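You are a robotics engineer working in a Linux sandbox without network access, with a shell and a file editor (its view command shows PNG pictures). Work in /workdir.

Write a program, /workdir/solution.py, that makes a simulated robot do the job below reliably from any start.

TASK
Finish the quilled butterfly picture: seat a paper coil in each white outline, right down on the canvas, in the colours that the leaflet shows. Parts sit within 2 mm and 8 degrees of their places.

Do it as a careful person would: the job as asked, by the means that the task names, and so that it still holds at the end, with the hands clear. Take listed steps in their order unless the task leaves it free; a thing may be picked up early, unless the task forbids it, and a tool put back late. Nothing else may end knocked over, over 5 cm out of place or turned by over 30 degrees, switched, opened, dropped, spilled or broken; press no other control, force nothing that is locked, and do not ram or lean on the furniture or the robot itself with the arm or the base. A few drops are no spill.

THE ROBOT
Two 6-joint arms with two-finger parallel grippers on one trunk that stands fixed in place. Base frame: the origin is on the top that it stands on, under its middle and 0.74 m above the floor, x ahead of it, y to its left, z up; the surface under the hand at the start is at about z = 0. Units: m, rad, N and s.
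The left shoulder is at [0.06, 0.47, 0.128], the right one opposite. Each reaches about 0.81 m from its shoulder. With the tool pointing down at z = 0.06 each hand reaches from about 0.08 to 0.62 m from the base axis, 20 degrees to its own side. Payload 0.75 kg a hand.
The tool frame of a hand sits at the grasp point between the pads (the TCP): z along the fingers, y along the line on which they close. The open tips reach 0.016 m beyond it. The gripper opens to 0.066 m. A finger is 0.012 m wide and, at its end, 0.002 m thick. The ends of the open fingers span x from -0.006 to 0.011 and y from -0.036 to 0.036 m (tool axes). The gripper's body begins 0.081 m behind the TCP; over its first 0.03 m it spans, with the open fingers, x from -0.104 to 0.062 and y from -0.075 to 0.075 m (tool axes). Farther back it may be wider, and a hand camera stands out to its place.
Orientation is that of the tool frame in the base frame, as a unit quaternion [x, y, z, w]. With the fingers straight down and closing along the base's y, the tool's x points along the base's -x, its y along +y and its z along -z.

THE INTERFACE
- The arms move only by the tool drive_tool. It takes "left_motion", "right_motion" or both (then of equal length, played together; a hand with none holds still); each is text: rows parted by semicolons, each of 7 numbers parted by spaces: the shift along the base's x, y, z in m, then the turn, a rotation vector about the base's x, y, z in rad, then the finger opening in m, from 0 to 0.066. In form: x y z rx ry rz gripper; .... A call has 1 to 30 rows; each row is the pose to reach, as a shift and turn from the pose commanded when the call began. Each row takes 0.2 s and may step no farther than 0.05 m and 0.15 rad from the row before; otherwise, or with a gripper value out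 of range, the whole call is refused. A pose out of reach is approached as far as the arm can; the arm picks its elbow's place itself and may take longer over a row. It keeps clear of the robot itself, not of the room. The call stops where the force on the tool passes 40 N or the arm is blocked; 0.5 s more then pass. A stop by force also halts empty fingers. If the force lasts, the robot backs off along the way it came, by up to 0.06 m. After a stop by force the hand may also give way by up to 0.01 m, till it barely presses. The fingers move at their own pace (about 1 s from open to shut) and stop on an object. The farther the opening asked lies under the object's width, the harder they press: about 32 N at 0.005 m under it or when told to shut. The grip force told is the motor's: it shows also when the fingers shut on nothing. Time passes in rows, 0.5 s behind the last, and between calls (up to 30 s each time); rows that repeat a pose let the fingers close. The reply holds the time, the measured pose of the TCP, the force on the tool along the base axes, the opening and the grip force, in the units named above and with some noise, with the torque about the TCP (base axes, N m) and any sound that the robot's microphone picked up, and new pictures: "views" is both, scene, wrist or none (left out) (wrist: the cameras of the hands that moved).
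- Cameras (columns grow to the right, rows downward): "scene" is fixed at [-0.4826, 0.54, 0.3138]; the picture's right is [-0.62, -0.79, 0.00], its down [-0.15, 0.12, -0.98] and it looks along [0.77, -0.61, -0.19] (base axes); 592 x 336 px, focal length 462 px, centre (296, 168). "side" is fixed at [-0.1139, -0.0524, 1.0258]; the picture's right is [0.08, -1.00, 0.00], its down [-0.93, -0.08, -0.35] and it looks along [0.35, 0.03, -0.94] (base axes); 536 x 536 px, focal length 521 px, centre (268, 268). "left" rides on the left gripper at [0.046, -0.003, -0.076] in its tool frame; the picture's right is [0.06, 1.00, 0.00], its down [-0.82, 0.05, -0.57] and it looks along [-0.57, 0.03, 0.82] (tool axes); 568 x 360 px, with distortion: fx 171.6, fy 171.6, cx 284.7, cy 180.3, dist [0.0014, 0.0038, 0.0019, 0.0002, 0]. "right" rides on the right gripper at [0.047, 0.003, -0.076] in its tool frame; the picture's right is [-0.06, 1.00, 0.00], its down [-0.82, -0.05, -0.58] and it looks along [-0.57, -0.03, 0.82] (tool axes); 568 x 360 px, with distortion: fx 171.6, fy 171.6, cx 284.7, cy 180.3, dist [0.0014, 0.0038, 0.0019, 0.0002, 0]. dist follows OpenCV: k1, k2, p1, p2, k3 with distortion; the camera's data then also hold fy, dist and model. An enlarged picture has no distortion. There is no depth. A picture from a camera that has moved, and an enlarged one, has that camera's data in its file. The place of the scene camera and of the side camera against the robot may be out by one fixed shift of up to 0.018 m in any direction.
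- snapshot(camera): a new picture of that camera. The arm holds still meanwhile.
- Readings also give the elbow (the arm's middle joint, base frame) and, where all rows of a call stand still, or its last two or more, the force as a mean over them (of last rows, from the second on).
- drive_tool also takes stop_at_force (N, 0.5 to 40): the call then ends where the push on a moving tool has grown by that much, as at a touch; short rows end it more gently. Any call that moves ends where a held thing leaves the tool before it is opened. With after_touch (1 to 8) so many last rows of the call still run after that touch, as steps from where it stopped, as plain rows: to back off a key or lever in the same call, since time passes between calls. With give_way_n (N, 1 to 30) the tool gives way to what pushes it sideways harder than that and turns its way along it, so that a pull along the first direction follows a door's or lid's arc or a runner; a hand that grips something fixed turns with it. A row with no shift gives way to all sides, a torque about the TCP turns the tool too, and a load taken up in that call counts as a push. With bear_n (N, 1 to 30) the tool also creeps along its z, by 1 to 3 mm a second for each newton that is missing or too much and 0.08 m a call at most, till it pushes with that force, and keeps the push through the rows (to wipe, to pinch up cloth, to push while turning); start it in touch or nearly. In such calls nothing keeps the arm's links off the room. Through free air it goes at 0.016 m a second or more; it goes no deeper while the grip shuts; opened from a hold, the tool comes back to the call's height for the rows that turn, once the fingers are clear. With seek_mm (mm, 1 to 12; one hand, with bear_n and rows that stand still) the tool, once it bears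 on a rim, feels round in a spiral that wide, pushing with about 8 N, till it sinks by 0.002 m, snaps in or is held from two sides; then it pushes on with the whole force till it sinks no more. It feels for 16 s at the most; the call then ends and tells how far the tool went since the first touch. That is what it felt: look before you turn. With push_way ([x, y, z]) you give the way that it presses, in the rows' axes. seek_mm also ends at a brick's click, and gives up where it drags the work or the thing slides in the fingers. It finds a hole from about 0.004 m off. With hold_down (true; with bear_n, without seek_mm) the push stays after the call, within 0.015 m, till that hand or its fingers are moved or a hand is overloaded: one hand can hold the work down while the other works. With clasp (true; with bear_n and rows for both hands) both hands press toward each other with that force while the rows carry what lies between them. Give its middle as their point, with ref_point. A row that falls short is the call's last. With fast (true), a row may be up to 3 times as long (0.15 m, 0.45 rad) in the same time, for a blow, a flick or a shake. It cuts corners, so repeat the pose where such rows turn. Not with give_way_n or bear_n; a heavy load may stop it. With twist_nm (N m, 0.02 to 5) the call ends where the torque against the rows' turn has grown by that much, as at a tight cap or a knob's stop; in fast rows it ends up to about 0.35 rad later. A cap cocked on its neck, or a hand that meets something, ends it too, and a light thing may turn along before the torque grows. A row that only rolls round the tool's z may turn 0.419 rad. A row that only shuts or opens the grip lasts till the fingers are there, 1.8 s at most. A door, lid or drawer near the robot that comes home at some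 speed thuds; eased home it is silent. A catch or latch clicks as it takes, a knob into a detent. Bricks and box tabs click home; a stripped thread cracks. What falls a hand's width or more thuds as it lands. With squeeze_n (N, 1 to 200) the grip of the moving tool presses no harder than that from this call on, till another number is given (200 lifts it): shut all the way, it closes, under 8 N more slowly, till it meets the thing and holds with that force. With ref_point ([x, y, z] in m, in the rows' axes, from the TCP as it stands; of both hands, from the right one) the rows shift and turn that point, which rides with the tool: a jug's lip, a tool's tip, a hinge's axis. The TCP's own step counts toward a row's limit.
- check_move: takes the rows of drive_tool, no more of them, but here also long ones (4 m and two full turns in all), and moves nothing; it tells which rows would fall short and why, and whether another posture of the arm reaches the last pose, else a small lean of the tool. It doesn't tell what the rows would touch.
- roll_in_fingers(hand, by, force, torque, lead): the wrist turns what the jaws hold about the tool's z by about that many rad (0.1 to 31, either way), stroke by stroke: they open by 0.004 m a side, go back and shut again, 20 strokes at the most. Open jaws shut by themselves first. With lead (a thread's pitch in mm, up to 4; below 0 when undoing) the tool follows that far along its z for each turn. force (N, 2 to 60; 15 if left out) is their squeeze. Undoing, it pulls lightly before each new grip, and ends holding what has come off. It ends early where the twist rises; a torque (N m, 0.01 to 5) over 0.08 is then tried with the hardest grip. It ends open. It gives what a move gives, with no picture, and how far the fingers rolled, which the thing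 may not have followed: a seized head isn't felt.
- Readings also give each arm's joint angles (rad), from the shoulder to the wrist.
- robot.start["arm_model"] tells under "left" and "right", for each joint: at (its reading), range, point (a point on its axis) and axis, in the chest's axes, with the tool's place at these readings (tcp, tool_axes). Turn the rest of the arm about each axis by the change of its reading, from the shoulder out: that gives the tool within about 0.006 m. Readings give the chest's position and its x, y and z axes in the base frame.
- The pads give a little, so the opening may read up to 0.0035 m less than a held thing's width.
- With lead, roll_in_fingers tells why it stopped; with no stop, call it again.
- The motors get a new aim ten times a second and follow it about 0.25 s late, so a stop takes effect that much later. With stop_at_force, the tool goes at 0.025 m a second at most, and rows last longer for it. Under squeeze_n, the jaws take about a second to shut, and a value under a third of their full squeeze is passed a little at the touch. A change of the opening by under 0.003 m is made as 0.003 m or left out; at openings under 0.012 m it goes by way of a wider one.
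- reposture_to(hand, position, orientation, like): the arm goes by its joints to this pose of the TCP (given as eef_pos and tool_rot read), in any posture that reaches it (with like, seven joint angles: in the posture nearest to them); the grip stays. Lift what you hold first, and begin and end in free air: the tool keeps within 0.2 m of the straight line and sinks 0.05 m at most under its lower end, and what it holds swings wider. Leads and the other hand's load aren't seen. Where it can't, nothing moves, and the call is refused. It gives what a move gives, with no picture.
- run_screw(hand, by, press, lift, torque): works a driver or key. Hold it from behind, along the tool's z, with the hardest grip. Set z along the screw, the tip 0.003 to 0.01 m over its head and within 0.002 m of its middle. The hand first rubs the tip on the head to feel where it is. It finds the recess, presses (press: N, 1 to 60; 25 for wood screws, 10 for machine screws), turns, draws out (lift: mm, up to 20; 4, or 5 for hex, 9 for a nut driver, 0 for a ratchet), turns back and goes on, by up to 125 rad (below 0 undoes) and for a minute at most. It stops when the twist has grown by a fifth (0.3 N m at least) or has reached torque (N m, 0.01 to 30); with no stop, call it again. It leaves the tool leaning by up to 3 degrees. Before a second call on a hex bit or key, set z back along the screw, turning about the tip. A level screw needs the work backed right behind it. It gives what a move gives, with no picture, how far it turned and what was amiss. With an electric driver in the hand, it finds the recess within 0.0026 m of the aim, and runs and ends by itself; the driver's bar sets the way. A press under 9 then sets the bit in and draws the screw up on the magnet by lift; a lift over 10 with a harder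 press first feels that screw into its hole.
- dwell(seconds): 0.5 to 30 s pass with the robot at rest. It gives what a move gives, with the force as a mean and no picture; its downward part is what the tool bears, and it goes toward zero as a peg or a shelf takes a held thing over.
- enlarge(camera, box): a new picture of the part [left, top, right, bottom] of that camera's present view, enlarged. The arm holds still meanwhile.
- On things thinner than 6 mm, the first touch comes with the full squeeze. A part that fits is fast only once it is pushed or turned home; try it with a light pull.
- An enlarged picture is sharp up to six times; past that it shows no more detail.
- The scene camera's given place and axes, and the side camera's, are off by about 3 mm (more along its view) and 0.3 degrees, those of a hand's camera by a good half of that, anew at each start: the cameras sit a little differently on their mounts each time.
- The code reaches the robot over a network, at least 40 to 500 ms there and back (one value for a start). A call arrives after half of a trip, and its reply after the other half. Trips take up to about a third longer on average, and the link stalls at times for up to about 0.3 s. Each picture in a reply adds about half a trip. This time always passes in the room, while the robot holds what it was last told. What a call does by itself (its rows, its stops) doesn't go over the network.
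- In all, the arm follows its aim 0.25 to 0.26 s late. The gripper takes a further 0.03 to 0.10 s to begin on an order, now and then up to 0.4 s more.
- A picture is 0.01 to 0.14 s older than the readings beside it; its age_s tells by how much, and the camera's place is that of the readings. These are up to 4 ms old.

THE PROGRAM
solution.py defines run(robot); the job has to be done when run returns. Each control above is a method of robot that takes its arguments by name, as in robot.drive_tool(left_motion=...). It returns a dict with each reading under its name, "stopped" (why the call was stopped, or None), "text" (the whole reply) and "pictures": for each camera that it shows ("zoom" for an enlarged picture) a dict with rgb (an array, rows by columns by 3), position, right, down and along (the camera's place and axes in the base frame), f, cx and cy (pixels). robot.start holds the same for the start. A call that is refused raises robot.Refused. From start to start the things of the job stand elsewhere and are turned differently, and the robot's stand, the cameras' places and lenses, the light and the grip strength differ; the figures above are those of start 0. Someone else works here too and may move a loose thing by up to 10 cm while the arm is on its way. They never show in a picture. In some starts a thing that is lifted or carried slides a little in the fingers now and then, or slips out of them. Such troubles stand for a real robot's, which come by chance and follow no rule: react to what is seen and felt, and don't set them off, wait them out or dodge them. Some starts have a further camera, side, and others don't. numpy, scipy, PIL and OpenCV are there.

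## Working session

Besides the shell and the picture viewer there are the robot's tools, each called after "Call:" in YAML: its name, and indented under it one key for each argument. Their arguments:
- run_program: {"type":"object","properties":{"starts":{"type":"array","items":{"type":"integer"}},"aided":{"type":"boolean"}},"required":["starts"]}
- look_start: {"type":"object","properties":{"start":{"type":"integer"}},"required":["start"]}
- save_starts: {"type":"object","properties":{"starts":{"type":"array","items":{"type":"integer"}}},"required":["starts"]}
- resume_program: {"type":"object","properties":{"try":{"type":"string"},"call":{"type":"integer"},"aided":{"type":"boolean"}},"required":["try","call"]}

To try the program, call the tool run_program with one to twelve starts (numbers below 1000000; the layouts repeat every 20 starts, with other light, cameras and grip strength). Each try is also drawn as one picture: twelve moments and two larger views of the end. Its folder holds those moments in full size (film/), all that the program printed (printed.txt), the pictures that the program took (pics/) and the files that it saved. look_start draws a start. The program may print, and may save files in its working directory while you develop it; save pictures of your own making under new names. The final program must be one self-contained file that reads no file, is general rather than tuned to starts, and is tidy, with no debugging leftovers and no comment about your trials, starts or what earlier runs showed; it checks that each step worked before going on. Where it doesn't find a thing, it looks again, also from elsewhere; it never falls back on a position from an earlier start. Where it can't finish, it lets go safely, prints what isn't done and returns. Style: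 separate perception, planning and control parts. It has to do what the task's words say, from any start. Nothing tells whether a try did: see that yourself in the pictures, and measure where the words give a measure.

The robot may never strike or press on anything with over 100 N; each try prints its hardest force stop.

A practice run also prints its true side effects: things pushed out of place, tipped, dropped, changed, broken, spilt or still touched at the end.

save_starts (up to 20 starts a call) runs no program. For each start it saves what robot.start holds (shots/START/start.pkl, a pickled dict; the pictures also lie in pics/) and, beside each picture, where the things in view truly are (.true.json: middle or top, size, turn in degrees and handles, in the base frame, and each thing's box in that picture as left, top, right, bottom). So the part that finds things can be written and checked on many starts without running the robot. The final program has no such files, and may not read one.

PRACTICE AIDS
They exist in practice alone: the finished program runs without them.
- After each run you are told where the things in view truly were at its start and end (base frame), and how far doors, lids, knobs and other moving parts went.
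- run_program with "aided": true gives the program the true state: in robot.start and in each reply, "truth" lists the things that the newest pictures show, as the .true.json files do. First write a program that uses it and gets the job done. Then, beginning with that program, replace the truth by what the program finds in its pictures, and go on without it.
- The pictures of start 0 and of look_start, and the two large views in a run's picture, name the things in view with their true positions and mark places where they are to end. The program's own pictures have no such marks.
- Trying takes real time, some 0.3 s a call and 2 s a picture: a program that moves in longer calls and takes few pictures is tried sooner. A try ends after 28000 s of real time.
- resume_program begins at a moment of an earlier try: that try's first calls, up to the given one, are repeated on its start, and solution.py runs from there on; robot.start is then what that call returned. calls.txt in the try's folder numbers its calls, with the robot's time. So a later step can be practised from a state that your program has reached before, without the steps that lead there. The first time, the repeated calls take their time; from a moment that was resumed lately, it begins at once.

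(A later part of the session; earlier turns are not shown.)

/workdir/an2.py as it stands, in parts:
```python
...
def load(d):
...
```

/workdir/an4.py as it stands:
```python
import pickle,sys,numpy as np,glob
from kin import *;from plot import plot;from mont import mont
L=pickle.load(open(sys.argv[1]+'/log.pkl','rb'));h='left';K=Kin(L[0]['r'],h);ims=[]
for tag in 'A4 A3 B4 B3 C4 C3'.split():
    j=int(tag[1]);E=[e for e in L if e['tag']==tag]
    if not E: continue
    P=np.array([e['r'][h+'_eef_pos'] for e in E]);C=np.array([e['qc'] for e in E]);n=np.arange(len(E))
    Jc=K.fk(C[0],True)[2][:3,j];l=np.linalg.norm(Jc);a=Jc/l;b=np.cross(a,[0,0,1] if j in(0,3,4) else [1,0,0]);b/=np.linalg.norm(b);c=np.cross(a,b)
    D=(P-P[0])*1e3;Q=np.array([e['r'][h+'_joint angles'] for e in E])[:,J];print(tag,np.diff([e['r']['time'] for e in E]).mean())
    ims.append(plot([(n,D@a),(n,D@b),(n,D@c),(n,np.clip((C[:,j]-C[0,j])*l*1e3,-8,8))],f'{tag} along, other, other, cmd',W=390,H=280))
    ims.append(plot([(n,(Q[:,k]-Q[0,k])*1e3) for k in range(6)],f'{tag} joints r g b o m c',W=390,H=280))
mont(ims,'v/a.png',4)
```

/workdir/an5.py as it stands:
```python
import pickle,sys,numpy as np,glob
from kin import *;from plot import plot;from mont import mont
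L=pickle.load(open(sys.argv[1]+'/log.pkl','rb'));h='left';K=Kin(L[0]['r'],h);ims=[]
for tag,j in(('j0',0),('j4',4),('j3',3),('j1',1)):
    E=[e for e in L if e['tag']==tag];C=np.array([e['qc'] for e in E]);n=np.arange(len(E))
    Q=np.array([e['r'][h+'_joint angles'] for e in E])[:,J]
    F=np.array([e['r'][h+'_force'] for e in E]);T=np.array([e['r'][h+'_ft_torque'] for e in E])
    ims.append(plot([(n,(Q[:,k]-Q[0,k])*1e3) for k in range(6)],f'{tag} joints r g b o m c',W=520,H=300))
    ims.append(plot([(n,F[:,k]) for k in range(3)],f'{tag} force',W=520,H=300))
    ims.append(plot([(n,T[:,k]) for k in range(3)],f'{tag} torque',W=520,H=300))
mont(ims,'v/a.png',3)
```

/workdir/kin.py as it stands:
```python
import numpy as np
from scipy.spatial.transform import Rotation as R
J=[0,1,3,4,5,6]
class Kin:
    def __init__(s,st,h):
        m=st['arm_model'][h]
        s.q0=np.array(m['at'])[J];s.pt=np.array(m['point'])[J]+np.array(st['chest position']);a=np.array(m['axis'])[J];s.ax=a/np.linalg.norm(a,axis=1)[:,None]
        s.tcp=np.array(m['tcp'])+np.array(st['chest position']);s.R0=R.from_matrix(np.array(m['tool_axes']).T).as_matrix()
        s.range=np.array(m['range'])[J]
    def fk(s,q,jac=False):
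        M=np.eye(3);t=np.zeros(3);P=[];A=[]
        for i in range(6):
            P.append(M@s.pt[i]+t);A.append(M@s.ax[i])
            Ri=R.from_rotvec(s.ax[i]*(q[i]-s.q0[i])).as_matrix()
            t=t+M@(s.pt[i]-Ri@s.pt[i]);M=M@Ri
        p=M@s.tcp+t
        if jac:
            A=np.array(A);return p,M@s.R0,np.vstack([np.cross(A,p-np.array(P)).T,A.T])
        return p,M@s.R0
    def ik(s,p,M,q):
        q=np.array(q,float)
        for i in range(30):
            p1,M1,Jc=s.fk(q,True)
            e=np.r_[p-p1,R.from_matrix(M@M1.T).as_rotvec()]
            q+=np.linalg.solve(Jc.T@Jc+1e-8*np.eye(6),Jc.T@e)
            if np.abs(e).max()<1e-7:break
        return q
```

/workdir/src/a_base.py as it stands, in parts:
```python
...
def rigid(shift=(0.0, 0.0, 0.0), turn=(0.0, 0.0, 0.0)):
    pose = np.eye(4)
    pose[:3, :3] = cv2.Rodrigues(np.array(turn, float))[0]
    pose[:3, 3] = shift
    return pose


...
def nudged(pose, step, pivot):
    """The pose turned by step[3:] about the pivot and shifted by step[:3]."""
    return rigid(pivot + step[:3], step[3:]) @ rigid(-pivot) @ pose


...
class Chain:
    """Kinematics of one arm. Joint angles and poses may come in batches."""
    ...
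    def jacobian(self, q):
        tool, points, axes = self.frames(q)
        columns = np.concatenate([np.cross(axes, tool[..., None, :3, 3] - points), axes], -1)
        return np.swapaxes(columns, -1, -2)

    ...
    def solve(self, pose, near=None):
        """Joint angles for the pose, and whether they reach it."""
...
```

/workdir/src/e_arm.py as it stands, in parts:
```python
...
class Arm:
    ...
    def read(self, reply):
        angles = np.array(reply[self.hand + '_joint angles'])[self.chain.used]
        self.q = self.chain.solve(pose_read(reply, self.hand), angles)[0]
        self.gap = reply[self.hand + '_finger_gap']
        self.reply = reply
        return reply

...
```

Call:
run_program:
  starts: [3,0,19]

```text
start 3: the program ran to its end; ended at 202 s after 144 calls; force stops 0; side effects: none; picture: runs/016_start3/film.png
truly, at the start (base frame, m): round coil middle [0.183, 0.195, 0.008], turned -7.0 degrees; petal coil middle [0.402, 0.251, 0.008], turned 3.0 degrees; petal coil middle [0.296, 0.334, 0.008], turned -133.0 degrees; petal coil middle [0.25, -0.192, 0.008], turned 91.0 degrees; petal coil middle [0.098, 0.188, 0.008], turned 58.0 degrees; petal coil middle [0.198, -0.271, 0.008], turned -69.0 degrees; petal coil middle [0.482, 0.113, 0.008], turned 85.0 degrees; leaf coil middle [0.47, -0.23, 0.008], turned -143.0 degrees; leaf coil middle [0.403, -0.388, 0.008], turned 130.0 degrees; wing coil middle [0.367, -0.172, 0.008], turned 161.0 degrees; wing coil middle [0.099, -0.22, 0.008], turned 34.0 degrees; outlined canvas middle [0.28, 0.02, 0.011], turned -90.0 degrees; leaflet middle [0.621, -0.04, 0.133], turned -90.0 degrees; dye tub middle [0.71, 0.32, 0.027], turned -105.0 degrees
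truly, at the end (base frame, m): round coil middle [0.183, 0.195, 0.008], turned -7.0 degrees; petal coil middle [0.402, 0.251, 0.008], turned 3.0 degrees; petal coil middle [0.296, 0.334, 0.008], turned -133.0 degrees; petal coil middle [0.25, -0.192, 0.008], turned 91.0 degrees; petal coil middle [0.098, 0.188, 0.008], turned 58.0 degrees; petal coil middle [0.198, -0.271, 0.008], turned -69.0 degrees; petal coil middle [0.482, 0.113, 0.008], turned 85.0 degrees; leaf coil middle [0.47, -0.23, 0.008], turned -143.0 degrees; leaf coil middle [0.403, -0.388, 0.008], turned 130.0 degrees; wing coil middle [0.367, -0.172, 0.008], turned 161.0 degrees; wing coil middle [0.099, -0.22, 0.008], turned 34.0 degrees; outlined canvas middle [0.28, 0.02, 0.011], turned -90.0 degrees; leaflet middle [0.621, -0.04, 0.133], turned -90.0 degrees; ribbon reel middle [0.625, -0.54, 0.011], turned -90.0 degrees
-0.10 |  0.52 -0.12  0.80 |  0.66 -0.08  1.10 |  0.84  0.05  2.10 |  1.29  0.03  2.60 | -0.49  0.32  0.70  down  0.22 -0.01  0.00
  z4g  0.26 -0.66 -0.10 |  1.25 -0.04  1.00 |  1.38  0.00  3.00 |  0.27  0.02  0.50 | -0.00  0.15 -0.00 | -0.04  0.29  1.30  down  2.32 -0.07  0.00
   z4 -0.26 -0.33  1.10 |  0.99 -0.26  1.30 |  1.52 -0.07  1.20 |  0.75  0.41  0.00 |  0.08  0.39  0.20 | -1.04  0.37  0.30  down  1.52  0.17 -1.30
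   z2  0.35 -0.39 -0.20 |  0.60 -0.06  2.10 |  1.25  0.21  2.10 |  0.73 -0.00  0.60 | -1.06 -0.12 -0.90 | -1.74  0.06 -0.90  down  0.63 -0.05 -2.20
 side -1.09  1.54 -0.10 |  0.22 -0.38  1.40 |  0.79 -0.10  1.50 |  2.45 -0.09  1.50 |  0.33  0.34 -0.70 | -1.09 -0.11 -0.90  down  1.78  0.28 -1.50
 none -0.88 -1.61 -0.80 | -0.42  0.03  0.10 |  0.21  0.34  1.20 |  0.43  0.37  1.40 |  0.47  0.46  1.50 |  0.97  0.39  1.50  down  0.41 -0.04 -0.10
  z4g -0.70  0.72  0.50 |  0.42 -0.21  1.00 |  1.06 -0.49  1.30 |  1.15 -0.53  1.30 |  1.02 -0.58  1.00 |  0.83 -0.50  0.30  down  1.91 -0.62 -0.90
   z4  0.48  0.50 -0.40 | -0.69  0.19 -9.40 |  0.20  0.08  4.80 | -0.80  0.03 -7.10 |  0.84  0.14  6.90 | -1.33 -0.22 -12.00  down  0.44 -0.06 -4.60
   z2  0.32  1.64  7.40 |  1.11  0.85  2.00 | -1.16 -0.50 -11.20 | -0.63 -0.62  1.90 | -0.11 -0.74  1.70 |  0.67 -0.67 -0.30  down  0.66 -0.09 -2.30
 side -0.97 -0.98 -0.40 |  1.29  0.81  3.60 | -0.02  0.78 -8.80 | -1.13  0.87 -1.10 | -0.19  0.30  3.40 |  1.76 -0.53  5.00  down  0.02  0.22 -2.70
 none -0.62  1.32  2.80 |  0.66 -0.78  1.10 |  0.03 -0.85 -2.60 | -0.23 -0.69 -3.40 | -0.84 -0.55 -0.50 | -0.74 -0.38 -0.50  down -1.75  0.03 -9.00
  z4g -1.19 -0.11  2.90 |  0.79 -0.52  3.10 |  0.84 -0.07  0.60 | -0.23 -0.47 -5.80 |  0.70 -0.11  1.70 | -0.49 -0.31 -3.30  down  0.23 -0.38 -3.90
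   z4 -1.66 -1.14 -5.10 |  1.13 -0.26  4.90 |  0.25 -0.03 -0.30 | -0.26  0.05 -0.60 | -0.13  0.11  0.20 |  0.76  0.20  2.50  down -0.52 -0.23 -2.80
   z2 -0.80  0.46 -4.10 |  0.45  0.08  0.30 |  0.54  0.04  0.50 |  0.50 -0.05  0.60 |  0.78 -0.16 -0.10 | -0.20 -0.20 -0.20  down  1.54 -0.17 -0.10
 side  0.26 -0.71 -2.90 | -0.57  0.54 -2.10 |  0.12  1.25  0.60 |  0.50  0.26  0.90 | -0.07  0.15 -0.60 | -0.64  0.04 -0.80  down  0.70  0.17 -1.10
 none  0.70  2.08  5.10 |  1.01 -0.50  2.20 |  0.27 -0.75 -1.10 | -1.39 -0.33 -7.70 | -0.54 -0.34 -0.70 | -0.76 -0.36 -0.50  down  0.07  0.19 -3.80
  z4g  0.54 -0.52  7.10 |  0.13 -0.47 -2.90 | -1.19 -0.31 -3.70 |  0.31  0.31  3.00 |  0.85  0.33  1.80 | -0.44  0.58 -2.80  down  0.67  0.08 -1.90

start 0: the program ran to its end; ended at 219 s after 144 calls; force stops 0; side effects: none; picture: runs/016_start0/film.png
truly, at the start (base frame, m): round coil middle [0.237, 0.167, 0.008], turned 118.0 degrees; petal coil middle [0.256, 0.286, 0.008], turned 100.0 degrees; petal coil middle [0.184, 0.288, 0.008], turned -119.0 degrees; petal coil middle [0.047, -0.233, 0.008], turned -14.0 degrees; petal coil middle [0.186, 0.165, 0.008], turned 78.0 degrees; petal coil middle [0.206, -0.303, 0.008], turned 108.0 degrees; petal coil middle [0.246, 0.226, 0.008], turned 13.0 degrees; leaf coil middle [0.321, -0.228, 0.008], turned 139.0 degrees; leaf coil middle [0.421, -0.365, 0.008], turned -98.0 degrees; wing coil middle [0.148, -0.245, 0.008], turned 134.0 degrees; wing coil middle [0.135, -0.35, 0.008], turned 63.0 degrees; leaflet middle [0.531, -0.031, 0.133], turned -86.0 degrees; outlined canvas middle [0.23, -0.03, 0.011], turned -90.0 degrees; dye tub middle [0.66, 0.27, 0.027], turned -105.0 degrees
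truly, at the end (base frame, m): round coil middle [0.237, 0.167, 0.008], turned 118.0 degrees; petal coil middle [0.256, 0.286, 0.008], turned 100.0 degrees; petal coil middle [0.184, 0.288, 0.008], turned -119.0 degrees; petal coil middle [0.047, -0.233, 0.008], turned -14.0 degrees; petal coil middle [0.186, 0.165, 0.008], turned 78.0 degrees; petal coil middle [0.206, -0.303, 0.008], turned 108.0 degrees; petal coil middle [0.246, 0.226, 0.008], turned 13.0 degrees; leaf coil middle [0.321, -0.228, 0.008], turned 139.0 degrees; leaf coil middle [0.421, -0.365, 0.008], turned -98.0 degrees; wing coil middle [0.148, -0.245, 0.008], turned 134.0 degrees; wing coil middle [0.135, -0.35, 0.008], turned 63.0 degrees; outlined canvas middle [0.23, -0.03, 0.011], turned -90.0 degrees; leaflet middle [0.531, -0.031, 0.133], turned -86.0 degrees; ribbon reel middle [0.575, -0.59, 0.011], turned -90.0 degrees; varnish tub middle [0.63, -0.49, 0.04], turned -90.0 degrees
4 -0.70 |  0.40  0.28  1.80 |  0.62  0.05  2.20 |  0.84  0.05  2.30 |  1.47  0.16  2.20 |  0.71  0.23  0.10  down  0.19  0.35 -0.80
  z4g  0.18  0.06 -1.40 | -0.14 -0.11  0.90 | -0.00  0.15  1.60 |  0.98 -0.13  1.90 |  0.62 -0.17  2.10 |  1.38 -0.22  2.10  down  1.74 -0.11 -0.20
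   z4 -0.27 -0.11 -0.20 |  0.14 -0.41  0.70 |  0.94 -0.12  1.00 |  1.30 -0.07  1.30 |  1.61 -0.11  1.10 | -0.67 -0.03  0.20  down  2.06 -0.09 -1.30
   z2 -0.24 -0.24 -0.20 | -0.02 -0.23  0.20 |  0.31  0.28  0.90 |  0.62  0.26  1.10 |  1.29  0.30  1.10 |  1.74  0.33  1.20  down  0.98  0.02 -1.20
 side -0.14 -0.22 -0.20 |  0.69  1.60  0.90 |  1.04 -0.76  1.10 |  1.61 -0.47  1.10 | -0.47  0.27 -0.00 | -0.79  0.30 -0.00  down  1.52  0.18 -1.50
 none -1.31 -0.09 -0.90 |  0.40 -0.04  1.40 |  0.65  0.08  1.70 |  0.75  0.05  1.80 |  1.38  0.04  1.90 |  1.57 -0.02  1.10  down  0.22  0.03  0.20
  z4g -0.81 -0.76 -0.30 | -0.02 -0.45  0.70 |  1.28  0.51  1.00 |  1.32  0.60  1.10 |  1.32  0.60  1.20 |  1.02  0.18  0.90  down  1.70  0.13 -1.30
   z4 -0.69 -0.17 -2.20 |  0.34 -0.25 -0.80 | -0.58 -0.00 -5.40 |  0.98  0.16  3.50 | -0.63  0.28 -6.80 |  0.92  0.08  5.90  down  0.50  0.03 -3.00
   z2 -0.65 -0.12 -0.90 |  0.23 -0.25  1.70 |  0.51 -0.20  1.40 |  0.26 -0.03 -2.60 | -0.21 -0.19 -0.20 | -0.15 -0.10 -0.40  down  0.53 -0.12 -0.70
 side -0.50 -0.79 -0.80 |  0.38  1.24  2.40 | -0.03  0.56 -2.20 | -0.19 -0.28 -0.50 | -0.06 -0.25 -0.10 | -0.16  0.16  0.70  down  0.31 -0.07 -0.60
 none -0.69  0.65 -1.40 |  0.40 -0.26  3.70 |  0.98 -0.27  3.30 |  0.09 -0.19 -3.70 | -1.02 -0.08 -4.20 |  0.12 -0.32  2.20  down  0.48 -0.18 -1.80
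  z4g -0.24 -0.47  3.20 |  1.02 -0.54  3.40 | -1.16 -0.24 -3.50 | -0.32 -0.41  0.60 |  0.06 -0.18  0.60 |  0.25 -0.06  0.60  down -0.11 -0.17 -3.40
   z4  0.15 -0.85  1.20 |  0.70  0.33 -2.20 |  0.58  0.27 -3.00 | -0.57  0.06 -1.40 | -1.61  0.13 -0.40 |  0.31 -0.16  4.20  down -0.57 -0.11 -3.80
   z2 -0.35 -0.04 -4.90 | -0.26 -0.07 -0.60 | -0.07 -0.15 -0.00 |  0.12 -0.22  0.50 |  0.36  0.12  0.80 |  0.58  0.14  0.90  down  0.82 -0.11 -0.10
 side -0.63 -0.82 -5.70 | -0.68  1.11 -1.60 |  0.26  0.77  0.80 |  0.54 -0.81  1.10 |  1.32  0.18  1.40 |  0.31  0.33  0.00  down  1.02  0.16 -1.60
 none  0.08  0.71 -1.30 | -0.55 -0.65 -0.10 |  0.02 -0.55  0.70 |  0.15 -0.49  0.80 |  0.28 -0.44  1.00 |  0.32 -0.34  1.00  down  0.29 -0.65 -0.10
  z4g  0.23 -0.51  3.60 |  2.10 -0.34  3.20 | -0.83  0.09 -4.60 | -1.24  0.13 -2.80 | -0.64  0.02  0.80 |  0.43  0.06  2.60  down -0.00 -0.00 -2.50

start 19: the program ran to its end; ended at 216 s after 144 calls; force stops 0; side effects: none; picture: runs/016_start19/film.png
truly, at the start (base frame, m): round coil middle [0.182, 0.151, 0.008], turned 103.0 degrees; petal coil middle [0.342, 0.345, 0.008], turned -54.0 degrees; petal coil middle [0.154, 0.25, 0.008], turned -95.0 degrees; petal coil middle [0.049, -0.148, 0.008], turned -37.0 degrees; petal coil middle [0.316, 0.275, 0.008], turned -60.0 degrees; petal coil middle [0.251, -0.316, 0.008], turned 108.0 degrees; petal coil middle [0.4, 0.069, 0.008], turned -23.0 degrees; leaf coil middle [0.352, -0.262, 0.008], turned 60.0 degrees; leaf coil middle [0.497, -0.264, 0.008], turned 33.0 degrees; wing coil middle [0.289, -0.238, 0.008], turned -23.0 degrees; wing coil middle [0.07, -0.3, 0.008], turned 103.0 degrees; outlined canvas middle [0.23, -0.03, 0.011], turned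 -90.0 degrees; leaflet middle [0.567, -0.004, 0.133], turned -89.0 degrees; dye tub middle [0.66, 0.27, 0.027], turned -105.0 degrees; quilling class sign middle [0.63, 0.42, 0.036], turned -74.0 degrees
truly, at the end (base frame, m): round coil middle [0.182, 0.151, 0.008], turned 103.0 degrees; petal coil middle [0.342, 0.345, 0.008], turned -54.0 degrees; petal coil middle [0.154, 0.25, 0.008], turned -95.0 degrees; petal coil middle [0.049, -0.148, 0.008], turned -37.0 degrees; petal coil middle [0.316, 0.275, 0.008], turned -60.0 degrees; petal coil middle [0.251, -0.316, 0.008], turned 108.0 degrees; petal coil middle [0.4, 0.069, 0.008], turned -23.0 degrees; leaf coil middle [0.352, -0.262, 0.008], turned 60.0 degrees; leaf coil middle [0.497, -0.264, 0.008], turned 33.0 degrees; wing coil middle [0.289, -0.238, 0.008], turned -23.0 degrees; wing coil middle [0.07, -0.3, 0.008], turned 103.0 degrees; outlined canvas middle [0.23, -0.03, 0.011], turned -90.0 degrees; leaflet middle [0.567, -0.004, 0.133], turned -89.0 degrees; ribbon reel middle [0.575, -0.59, 0.011], turned -90.0 degrees; varnish tub middle [0.63, -0.49, 0.04], turned -90.0 degrees; ribbon reel middle [0.65, -0.39, 0.011], turned -90.0 degrees
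1 -0.20 |  0.37 -0.61  0.80 |  0.54 -0.71  1.50 |  0.82  0.63  1.80 |  0.94  0.44  1.10 | -0.40  0.49  1.40  down  0.36  0.03 -0.00
  z4g -0.01 -0.29 -0.20 |  0.17 -0.16  0.30 |  0.58 -0.26  0.80 |  1.43 -0.13  1.10 |  0.17 -0.16 -0.40 | -0.00 -0.07  0.50  down  1.56 -0.02 -1.40
   z4 -0.00 -0.01  0.00 |  0.31 -0.05  0.40 |  1.02  0.06  1.50 |  0.80  0.05  1.20 |  0.81 -0.17  0.50 | -0.36 -0.06 -0.40  down  1.75 -0.05 -1.50
   z2  0.20 -1.52  0.40 |  1.22 -0.64  1.30 |  1.77  1.18  1.70 |  0.42  1.32  1.00 | -0.10 -0.41 -0.20 | -0.36 -0.52 -0.30  down  1.58 -0.12 -1.00
 side -1.49 -0.03 -0.20 |  0.52  0.03  2.20 |  1.62 -0.70  2.10 |  1.90  0.16  1.60 |  0.33  0.34 -0.40 | -0.39  0.45 -1.00  down  2.02 -0.16 -1.10
 none -0.93 -0.22  1.00 | -0.49 -0.16  1.50 |  0.08 -0.04  1.60 |  0.62 -0.01  1.80 |  1.66 -0.05  1.90 |  2.42  0.00  1.70  down  0.54  0.03  0.10
  z4g -0.94  0.94 -0.30 | -0.25 -0.24  1.00 |  1.32 -0.39  1.60 |  1.86 -0.41  1.70 |  0.82 -0.28  0.90 |  0.73 -0.24  0.90  down  1.38  0.16 -1.30
   z4 -0.83 -0.20 -0.60 |  0.53 -0.14 -1.10 | -0.94 -0.36 -7.40 |  0.89 -0.14  5.30 |  0.70 -0.25 -4.60 | -0.99 -0.08 -3.70  down  0.14  0.03 -2.70
   z2 -1.34  0.47 -4.70 |  0.18  0.03  3.00 |  1.12 -0.01  1.50 |  0.12 -0.41 -2.50 | -0.33 -0.71 -1.30 | -0.36 -0.57  0.30  down -0.89  0.13 -7.80
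 side -1.72 -1.46 -2.50 |  1.22  1.67  3.80 |  0.36  1.60 -2.30 | -0.37 -0.76 -2.40 | -0.13 -0.56 -1.00 | -0.26 -0.59 -0.20  down -0.36 -0.02 -5.00
 none -0.17 -0.03  0.10 |  0.03  0.09  0.80 |  0.11  0.04  0.70 |  0.14 -0.10  0.50 |  0.23 -0.15  0.10 |  0.31 -0.21 -0.40  down  0.42 -0.26  0.30
  z4g  0.59 -0.28  4.30 | -0.41 -0.36 -5.00 | -0.94 -0.27 -0.20 | -0.30 -0.19 -0.30 | -0.30 -0.19 -0.60 | -0.61 -0.12 -0.30  down -1.08 -0.03 -5.10
   z4 -1.02 -1.70 -1.50 | -0.19 -0.62  1.60 |  1.48  0.68  3.40 |  1.27  0.97 -0.40 | -0.20  0.77 -4.10 | -2.39  0.63 -3.30  down -0.04 -0.09 -1.40
   z2 -0.71  0.42 -1.30 |  0.32  0.02  1.60 |  0.82 -0.07  1.90 |  1.34 -0.38  0.90 | -0.42 -0.22 -4.00 | -1.33 -0.08 -1.70  down  0.04  0.09 -1.60
 side -0.48 -0.98 -3.20 | -0.00  0.34 -0.30 |  0.32  0.65  0.70 |  1.02  0.50  0.50 |  0.43  0.07 -0.80 | -0.11 -0.26 -0.80  down  0.96  0.29 -1.60
 none  0.29  0.42 -0.70 |  0.38  0.38 -0.30 |  0.25  0.32 -0.30 |  0.10 -0.90 -0.20 | -0.03 -0.96 -0.30 | -0.12 -0.93 -0.40  down  0.95 -0.04  0.10
  z4g  0.21 -1.14  2.30 | -0.44 -0.59  0.50 |  0.03  0.41  1.10 |  0.89  0.42  1.00 | -0.41  0.36 -3.00 | -0.60  0.43 -1.20  down  0.47 -0.17 -1.50
```

```bash
cd /workdir && python3 - <<'E'
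import pickle,collections
for r in('007','008','009'):
    L=pickle.load(open(f'runs/{r}_start0/log.pkl','rb'));print(r,collections.Counter(e['tag'] for e in L))
E
python3 an4.py runs/008_start0 && cp v/a.png v/a8.png; python3 an5.py runs/009_start0 && cp v/a.png v/a9.png; python3 an4.py runs/007_start0 && cp v/a.png v/a7.png; cat plot.py; cut -c1-250 runs/008_start0/calls.txt | sed -n '4,8p;30,33p;55,58p;105,108p'
```

```text
007 Counter({'j0': 60, 'j4': 60, 'j3': 60, 'j2': 60, 'j1': 60, 'still': 20, 'start': 1, 'go': 1})
008 Counter({'A4': 24, 'A3': 24, 'B4': 24, 'B3': 24, 'C4': 24, 'C3': 24, 'start': 1, 'go': 1})
009 Counter({'': 34, 'hand': 5, 'coil0': 3, 'coil1': 3, 'coil2': 3, 'coil7': 3, 'coil9': 3, 'start': 1})
A4 1.0782608695652172
A3 1.0739130434782609
B4 1.0999999999999999
B3 1.082608695652174
C4 0.8695652173913043
C3 0.8695652173913043
import numpy as np,cv2
from PIL import Image
COL=[(200,0,0),(0,140,0),(0,0,220),(200,120,0),(150,0,150),(0,150,150)]
def plot(series,title='',W=560,H=260,line=True):
    im=np.full((H,W,3),255,np.uint8)
    xs=np.concatenate([np.asarray(s[0],float) for s in series]);ys=np.concatenate([np.asarray(s[1],float) for s in series])
    x0,x1,y0,y1=np.nanmin(xs),np.nanmax(xs),np.nanmin(ys),np.nanmax(ys)
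    x1+=1e-9;y1+=1e-9
    f=lambda x,y:(int(45+(x-x0)/(x1-x0)*(W-55)),int(H-20-(y-y0)/(y1-y0)*(H-40)))
    def ticks(a,b):
        st=10**np.floor(np.log10((b-a)/3));st*= 5 if (b-a)/st>15 else 2 if (b-a)/st>7 else 1
        return np.arange(np.ceil(a/st)*st,b,st)
    for t in ticks(y0,y1): cv2.line(im,f(x0,t),f(x1,t),(215,215,215));cv2.putText(im,'%.4g'%round(t,6),(0,f(x0,t)[1]+3),0,.35,(0,0,0))
    for t in ticks(x0,x1): cv2.line(im,f(t,y0),f(t,y1),(215,215,215));cv2.putText(im,'%.4g'%round(t,6),(f(t,y0)[0]-8,H-5),0,.35,(0,0,0))
    for k,s in enumerate(series):
        P=[f(a,b) for a,b in zip(*s[:2]) if np.isfinite(a+b)]
        if line:
            for a,b in zip(P,P[1:]): cv2.line(im,a,b,COL[k%6])
        for a in P: cv2.circle(im,a,1 if line else 2,COL[k%6],-1)
    cv2.putText(im,title,(50,12),0,.45,(0,0,0))
    return im
4 7.1 s drive_tool
5 8.2 s drive_tool
6 9.3 s drive_tool
7 10.3 s drive_tool
8 11.4 s drive_tool
30 35.1 s drive_tool
31 36.1 s drive_tool
32 37.2 s drive_tool
33 38.3 s drive_tool
55 62.2 s drive_tool
56 63.2 s drive_tool
57 64.3 s drive_tool
58 65.5 s drive_tool
105 115.3 s reposture_to
106 116.1 s reposture_to
107 117.0 s reposture_to
108 117.9 s reposture_toTraceback (most recent call last):
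  File "/workdir/an5.py", line 6, in <module>
    Q=np.array([e['r'][h+'_joint angles'] for e in E])[:,J]
      ~~~~~~~~~~~~~~~~~~~~~~~~~~~~~~~~~~~~~~~~~~~~~~~~^^^^^
IndexError: too many indices for array: array is 1-dimensional, but 2 were indexed
Traceback (most recent call last):
  File "/workdir/an4.py", line 12, in <module>
    mont(ims,'v/a.png',4)
    ~~~~^^^^^^^^^^^^^^^^^
  File "/workdir/mont.py", line 5, in mont
    H=max(i.shape[0] for i in ims);W=max(i.shape[1] for i in ims)
ValueError: max() iterable argument is empty
```

```bash
cd /workdir && python3 an5.py runs/007_start0 && cp v/a.png v/a7.png; python3 - <<'E'
import pickle,numpy as np
np.set_printoptions(precision=1,suppress=True,linewidth=200)
L=pickle.load(open('runs/007_start0/log.pkl','rb'))
for t in('j4','j1'):
    E=[e for e in L if e['tag']==t];C=np.array([e['qc'] for e in E]);print(t,(C[:,int(t[1])]-C[0,int(t[1])])*1e3)
E
```

```text
j4 [ 0.   0.6  1.2  1.8  2.4  3.   3.6  4.2  4.8  5.4  6.   6.6  7.2  7.8  8.4  9.   9.6 10.2 10.8 11.4 12.  12.6 13.2 13.8 14.4 15.  15.6 16.2 16.8 17.4 15.5 14.9 14.3 13.7 13.1 12.5 11.9 11.3 10.7
 10.1  9.5  8.9  8.3  7.7  7.1  6.5  5.9  5.3  4.7  4.1  3.5  2.9  2.3  1.7  1.1  0.5 -0.1 -0.7 -1.3 -1.9]
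j1 [  0.    0.3   0.6   0.9   1.2   1.5   1.8   2.1   2.4   2.7   3.    3.3   3.6   3.9   4.2   4.5   4.8   5.1   5.4   5.7   6.    6.3   6.6   6.9   7.2   7.5   7.8   8.1   8.4   8.7 -25.4 -25.7 -26.
 -26.3 -26.6 -26.9 -27.2 -27.5 -27.8 -28.1 -28.4 -28.7 -29.  -29.3 -29.6 -29.9 -30.2 -30.5 -30.8 -31.1 -31.4 -31.7 -32.  -32.3 -32.6 -32.9 -33.2 -33.5 -33.8 -34.1]
```

View /workdir/v/a7.png

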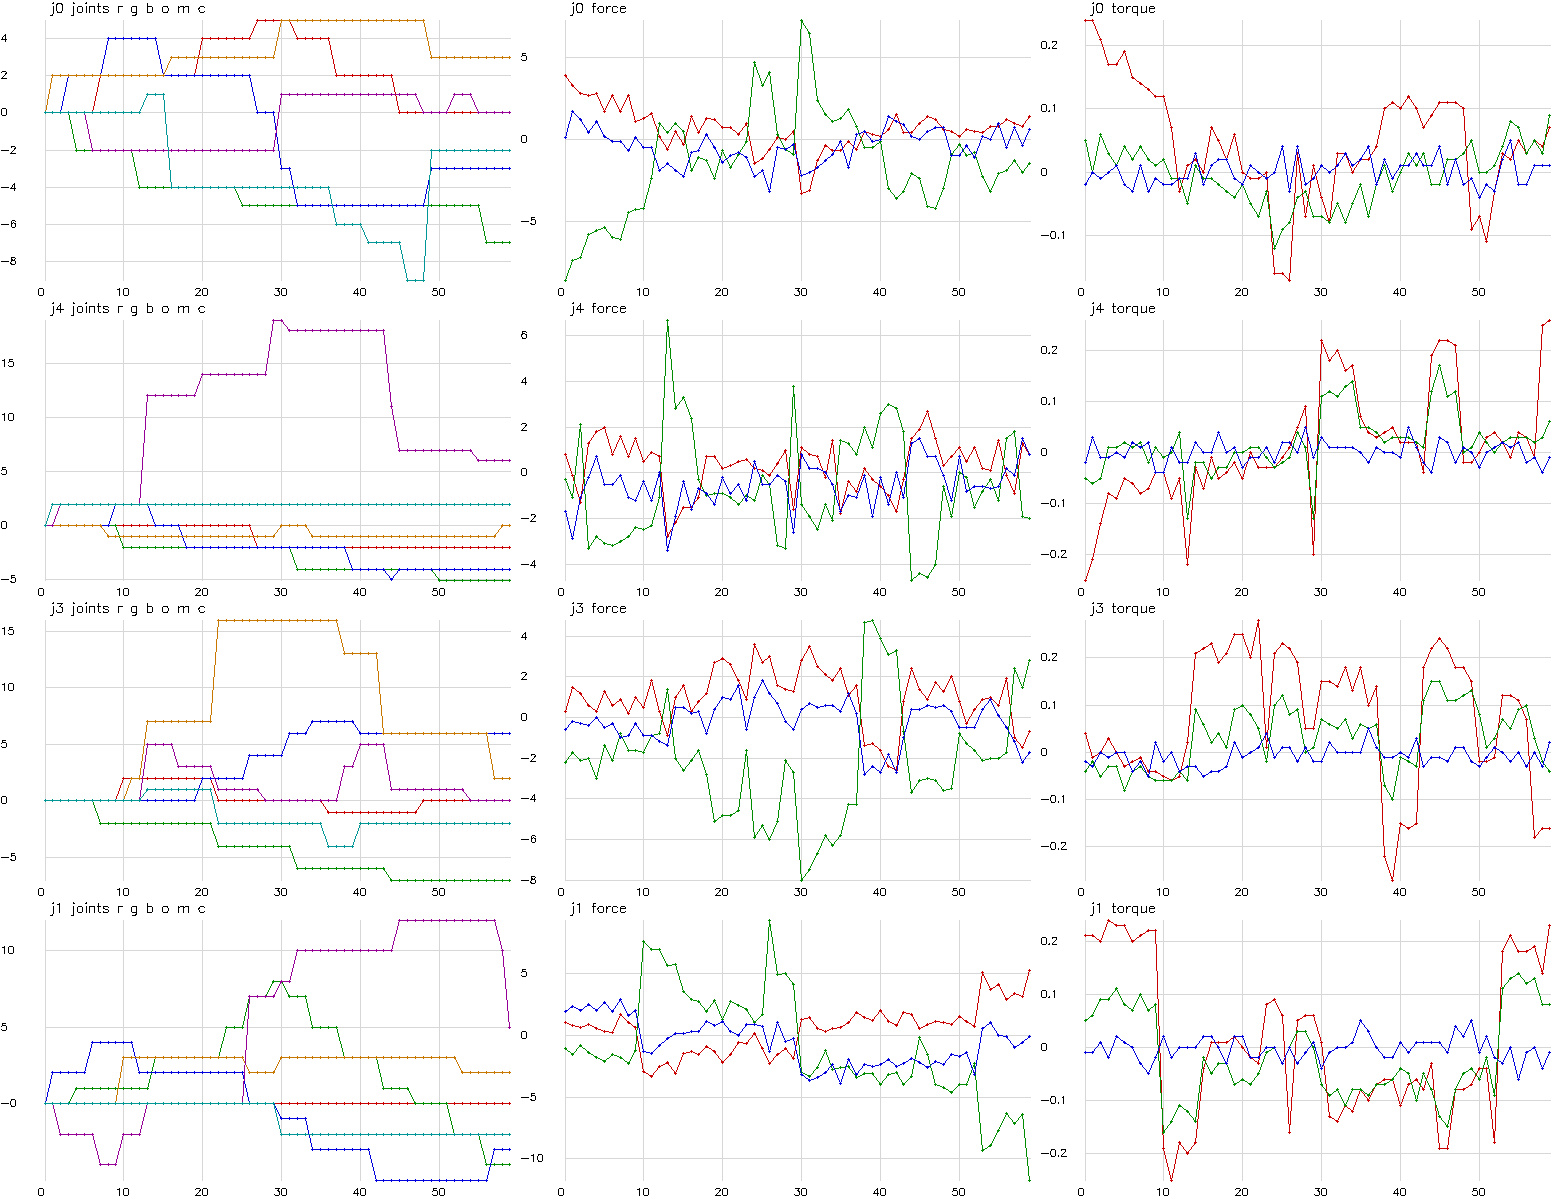

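View /workdir/v/a8.png

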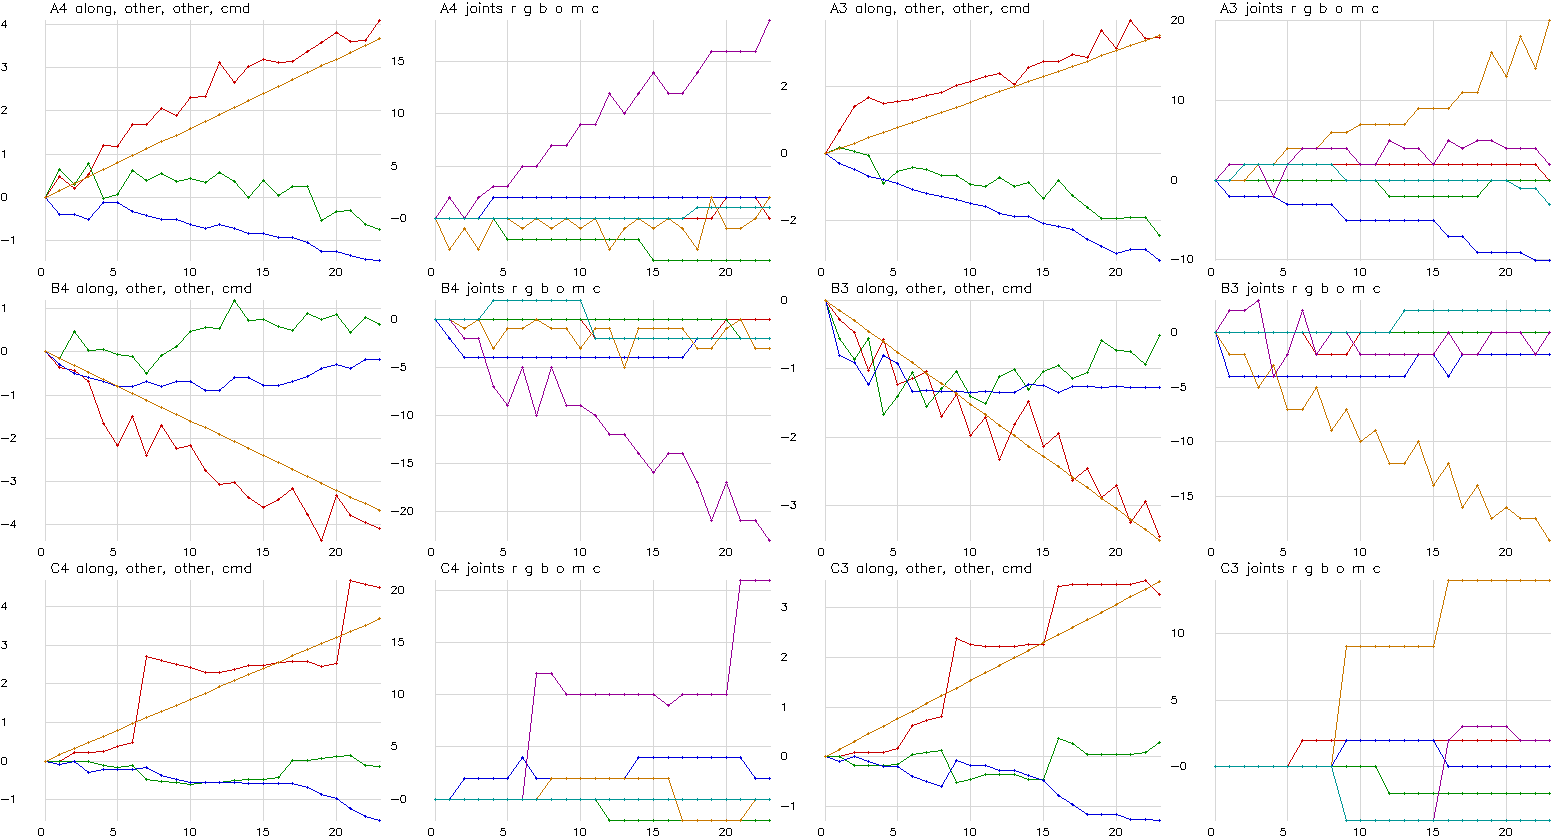

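```bash
cd /workdir && cat > lj.py <<'E'
import pickle,sys,numpy as np
exec(open('src/a_base.py').read())
np.set_printoptions(precision=1,suppress=True,linewidth=220)
L=pickle.load(open(sys.argv[1]+'/log.pkl','rb'));a,b=int(sys.argv[2]),int(sys.argv[3]);h=sys.argv[4] if len(sys.argv)>4 else 'left'
ch=Chain(L[0]['r'],h);n=0;cmd=None;ref=None
for e in L:
    if 'kw' not in e: continue
    n+=1;kw=e['kw'];r=e['r']
    if e['tag']=='reposture_to' and kw['hand']==h: cmd=rigid(kw['position'],Rotation.from_quat(kw['orientation']).as_rotvec())
    elif h+'_motion' in kw and e['tag']=='drive_tool':
        row=np.array(kw[h+'_motion'].split(';')[-1].split(),float);cmd=nudged(cmd,row[:6],cmd[:3,3])
    else: continue
    if not a<=n<=b: continue
    q=np.array(r[h+'_joint angles'])[ch.used];qc=ch.solve(cmd,q)[0]
    if ref is None: ref=q;p0=np.array(r[h+'_eef_pos']);print('q',np.round(q,2).tolist())
    tau=ch.jacobian(q).T@np.r_[r[h+'_force'],r[h+'_ft_torque']]
    print(n,r['time'],'cmd',(qc-ref)*1e3,'q',(q-ref)*1e3,'cmdpos',(cmd[:3,3]-p0)*1e3,'pos',(r[h+'_eef_pos']-p0)*1e3,'tau',np.round(tau,2).tolist())
E
python3 lj.py runs/016_start3 73 93
```

```text
q [1.06, 0.64, 0.92, -0.0, 1.58, 0.35]
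73 102.6 cmd [ -7.4 -11.8  -5.9   1.    0.8 -14.2] q [0. 0. 0. 0. 0. 0.] cmdpos [3.4 0.9 7.8] pos [0. 0. 0.] tau [0.3, 1.82, 3.71, 0.16, 2.56, -0.0]
74 106.4 cmd [  -78.5   273.9  -455.8     1.2   121.5 -1482.5] q [  -77.   319.  -441.     0.   115. -1484.] cmdpos [ 64.3 -22.9 -14.9] pos [ 62.6 -21.2 -45.6] tau [0.14, -1.59, -3.57, 0.02, -3.84, 0.01]
75 107.8 cmd [  -79.4   279.2  -465.      1.2   125.4 -1483.4] q [  -78.   316.  -464.     0.   131. -1485.] cmdpos [ 65.  -23.1 -15.2] pos [ 63.5 -22.  -36.6] tau [0.58, -0.36, -1.29, 0.18, -1.54, 0.02]
76 109.1 cmd [  -79.7   258.1  -402.      1.3    83.6 -1483.7] q [  -78.   312.  -408.     0.    91. -1485.] cmdpos [ 64.8 -22.4 -21.8] pos [ 63.1 -21.2 -50.8] tau [0.59, -1.74, -3.97, 0.2, -4.15, -0.01]
77 110.5 cmd [  -79.9   266.2  -429.      1.3   102.4 -1483.9] q [  -78.   307.  -441.     0.   113. -1485.] cmdpos [ 65.  -22.5 -18.4] pos [ 63.7 -22.  -38.9] tau [0.34, -1.46, -2.85, 0.11, -2.92, 0.0]
78 111.9 cmd [  -79.9   249.7  -380.5     1.3    70.5 -1483.9] q [  -78.   305.  -391.     0.    78. -1485.] cmdpos [ 64.6 -21.8 -23.4] pos [ 62.7 -20.7 -52.9] tau [0.19, -1.23, -3.65, 0.09, -3.99, 0.01]
79 113.2 cmd [  -80.2   266.3  -428.8     1.3   102.1 -1484.1] q [  -78.   302.  -447.     0.   115. -1485.] cmdpos [ 65.1 -22.4 -18.5] pos [ 64.2 -22.3 -34. ] tau [0.1, -1.52, -2.26, 0.01, -2.04, 0.01]
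80 114.2 cmd [  -80.2   260.9  -408.2     1.3    86.9 -1484.1] q [  -78.   302.  -433.     0.   103. -1485.] cmdpos [ 65.1 -22.4 -21.5] pos [ 64.4 -22.7 -38.6] tau [-0.15, -2.06, -2.75, -0.06, -2.31, 0.02]
81 116.2 cmd [  -94.8   162.8  -209.1     1.3     3.9 -1186.5] q [  -92.   204.  -197.     0.    -4. -1187.] cmdpos [ 63.5  -5.1 -25.8] pos [ 61.   -4.4 -53.4] tau [-0.14, -1.13, -3.86, -0.02, -3.64, -0.03]
82 117.5 cmd [  -97.7   167.4  -234.9     1.4    25.2 -1189.5] q [  -92.   204.  -213.     0.    14. -1187.] cmdpos [ 65.   -4.5 -20.6] pos [ 61.2  -3.3 -48. ] tau [0.76, 0.08, -1.19, 0.34, -1.36, -0.01]
83 118.9 cmd [  -99.2   176.2  -256.      1.5    37.5 -1191. ] q [  -96.   201.  -253.     0.    42. -1187.] cmdpos [ 66.4  -4.9 -19.2] pos [ 63.6  -4.4 -34.8] tau [0.08, 2.41, 3.43, 0.03, 2.49, -0.0]
84 120.2 cmd [  -98.3   164.2  -207.4     1.5     0.9 -1190.1] q [  -96.   202.  -213.     0.     8. -1187.] cmdpos [ 65.3  -4.2 -27.1] pos [ 63.4  -3.9 -47.9] tau [0.5, -1.91, -3.35, 0.19, -2.6, 0.01]
85 121.6 cmd [  -97.2   160.5  -204.9     1.4     2.1 -1189. ] q [  -96.   202.  -211.     0.    10. -1187.] cmdpos [ 64.4  -4.1 -25.7] pos [ 63.2  -3.4 -47.7] tau [0.23, 0.28, -0.45, 0.08, -0.68, -0.02]
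86 123.0 cmd [  -95.9   160.2  -208.4     1.4     5.9 -1187.6] q [  -96.   202.  -218.     0.    17. -1187.] cmdpos [ 63.7  -4.4 -24.6] pos [ 62.7  -2.8 -45.7] tau [0.25, -0.7, -1.85, 0.11, -1.62, 0.03]
87 124.0 cmd [  -95.9   159.1  -196.4     1.4    -5.1 -1187.6] q [  -96.   202.  -209.     0.     7. -1187.] cmdpos [ 63.7  -4.4 -27.6] pos [ 63.   -3.4 -48. ] tau [0.3, -1.53, -3.4, 0.11, -2.88, 0.02]
88 125.7 cmd [  -34.8   192.3  -281.4     1.3    37.9 -1275.3] q [  -36.   239.  -288.     0.    42. -1276.] cmdpos [ 37.9 -28.3 -20.6] pos [ 38.3 -27.  -45.6] tau [0.33, -1.59, -3.86, 0.07, -3.63, -0.01]
89 127.1 cmd [  -33.1   184.8  -266.4     1.2    30.4 -1273.5] q [  -33.   230.  -258.     2.    28. -1276.] cmdpos [ 36.6 -27.9 -20.8] pos [ 35.6 -26.  -49.6] tau [-0.27, -2.22, -4.59, -0.15, -4.02, 0.04]
90 128.5 cmd [  -34.5   196.6  -297.      1.3    49.2 -1275. ] q [  -33.   229.  -295.     2.    54. -1276.] cmdpos [ 37.9 -28.6 -18.3] pos [ 36.3 -27.1 -37.2] tau [0.4, 0.95, 0.87, 0.1, 0.54, 0.04]
91 129.8 cmd [  -35.9   191.8  -267.4     1.3    24.4 -1276.3] q [  -33.   229.  -270.     2.    28. -1276.] cmdpos [ 38.6 -28.2 -24.5] pos [ 36.8 -28.1 -44.9] tau [0.44, -1.92, -3.51, 0.14, -2.94, 0.04]
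92 131.2 cmd [  -37.5   183.1  -248.5     1.4    14.2 -1277.9] q [  -35.   229.  -256.     2.    17. -1278.] cmdpos [ 38.8 -26.8 -25.2] pos [ 36.8 -27.  -49.4] tau [0.27, -2.02, -3.86, 0.05, -3.25, 0.03]
93 132.5 cmd [  -38.    183.1  -256.5     1.4    22.2 -1278.4] q [  -36.   227.  -246.     2.    19. -1280.] cmdpos [ 38.9 -26.5 -22.9] pos [ 36.5 -24.9 -51. ] tau [-0.24, -2.25, -4.54, -0.12, -3.89, 0.03]
```

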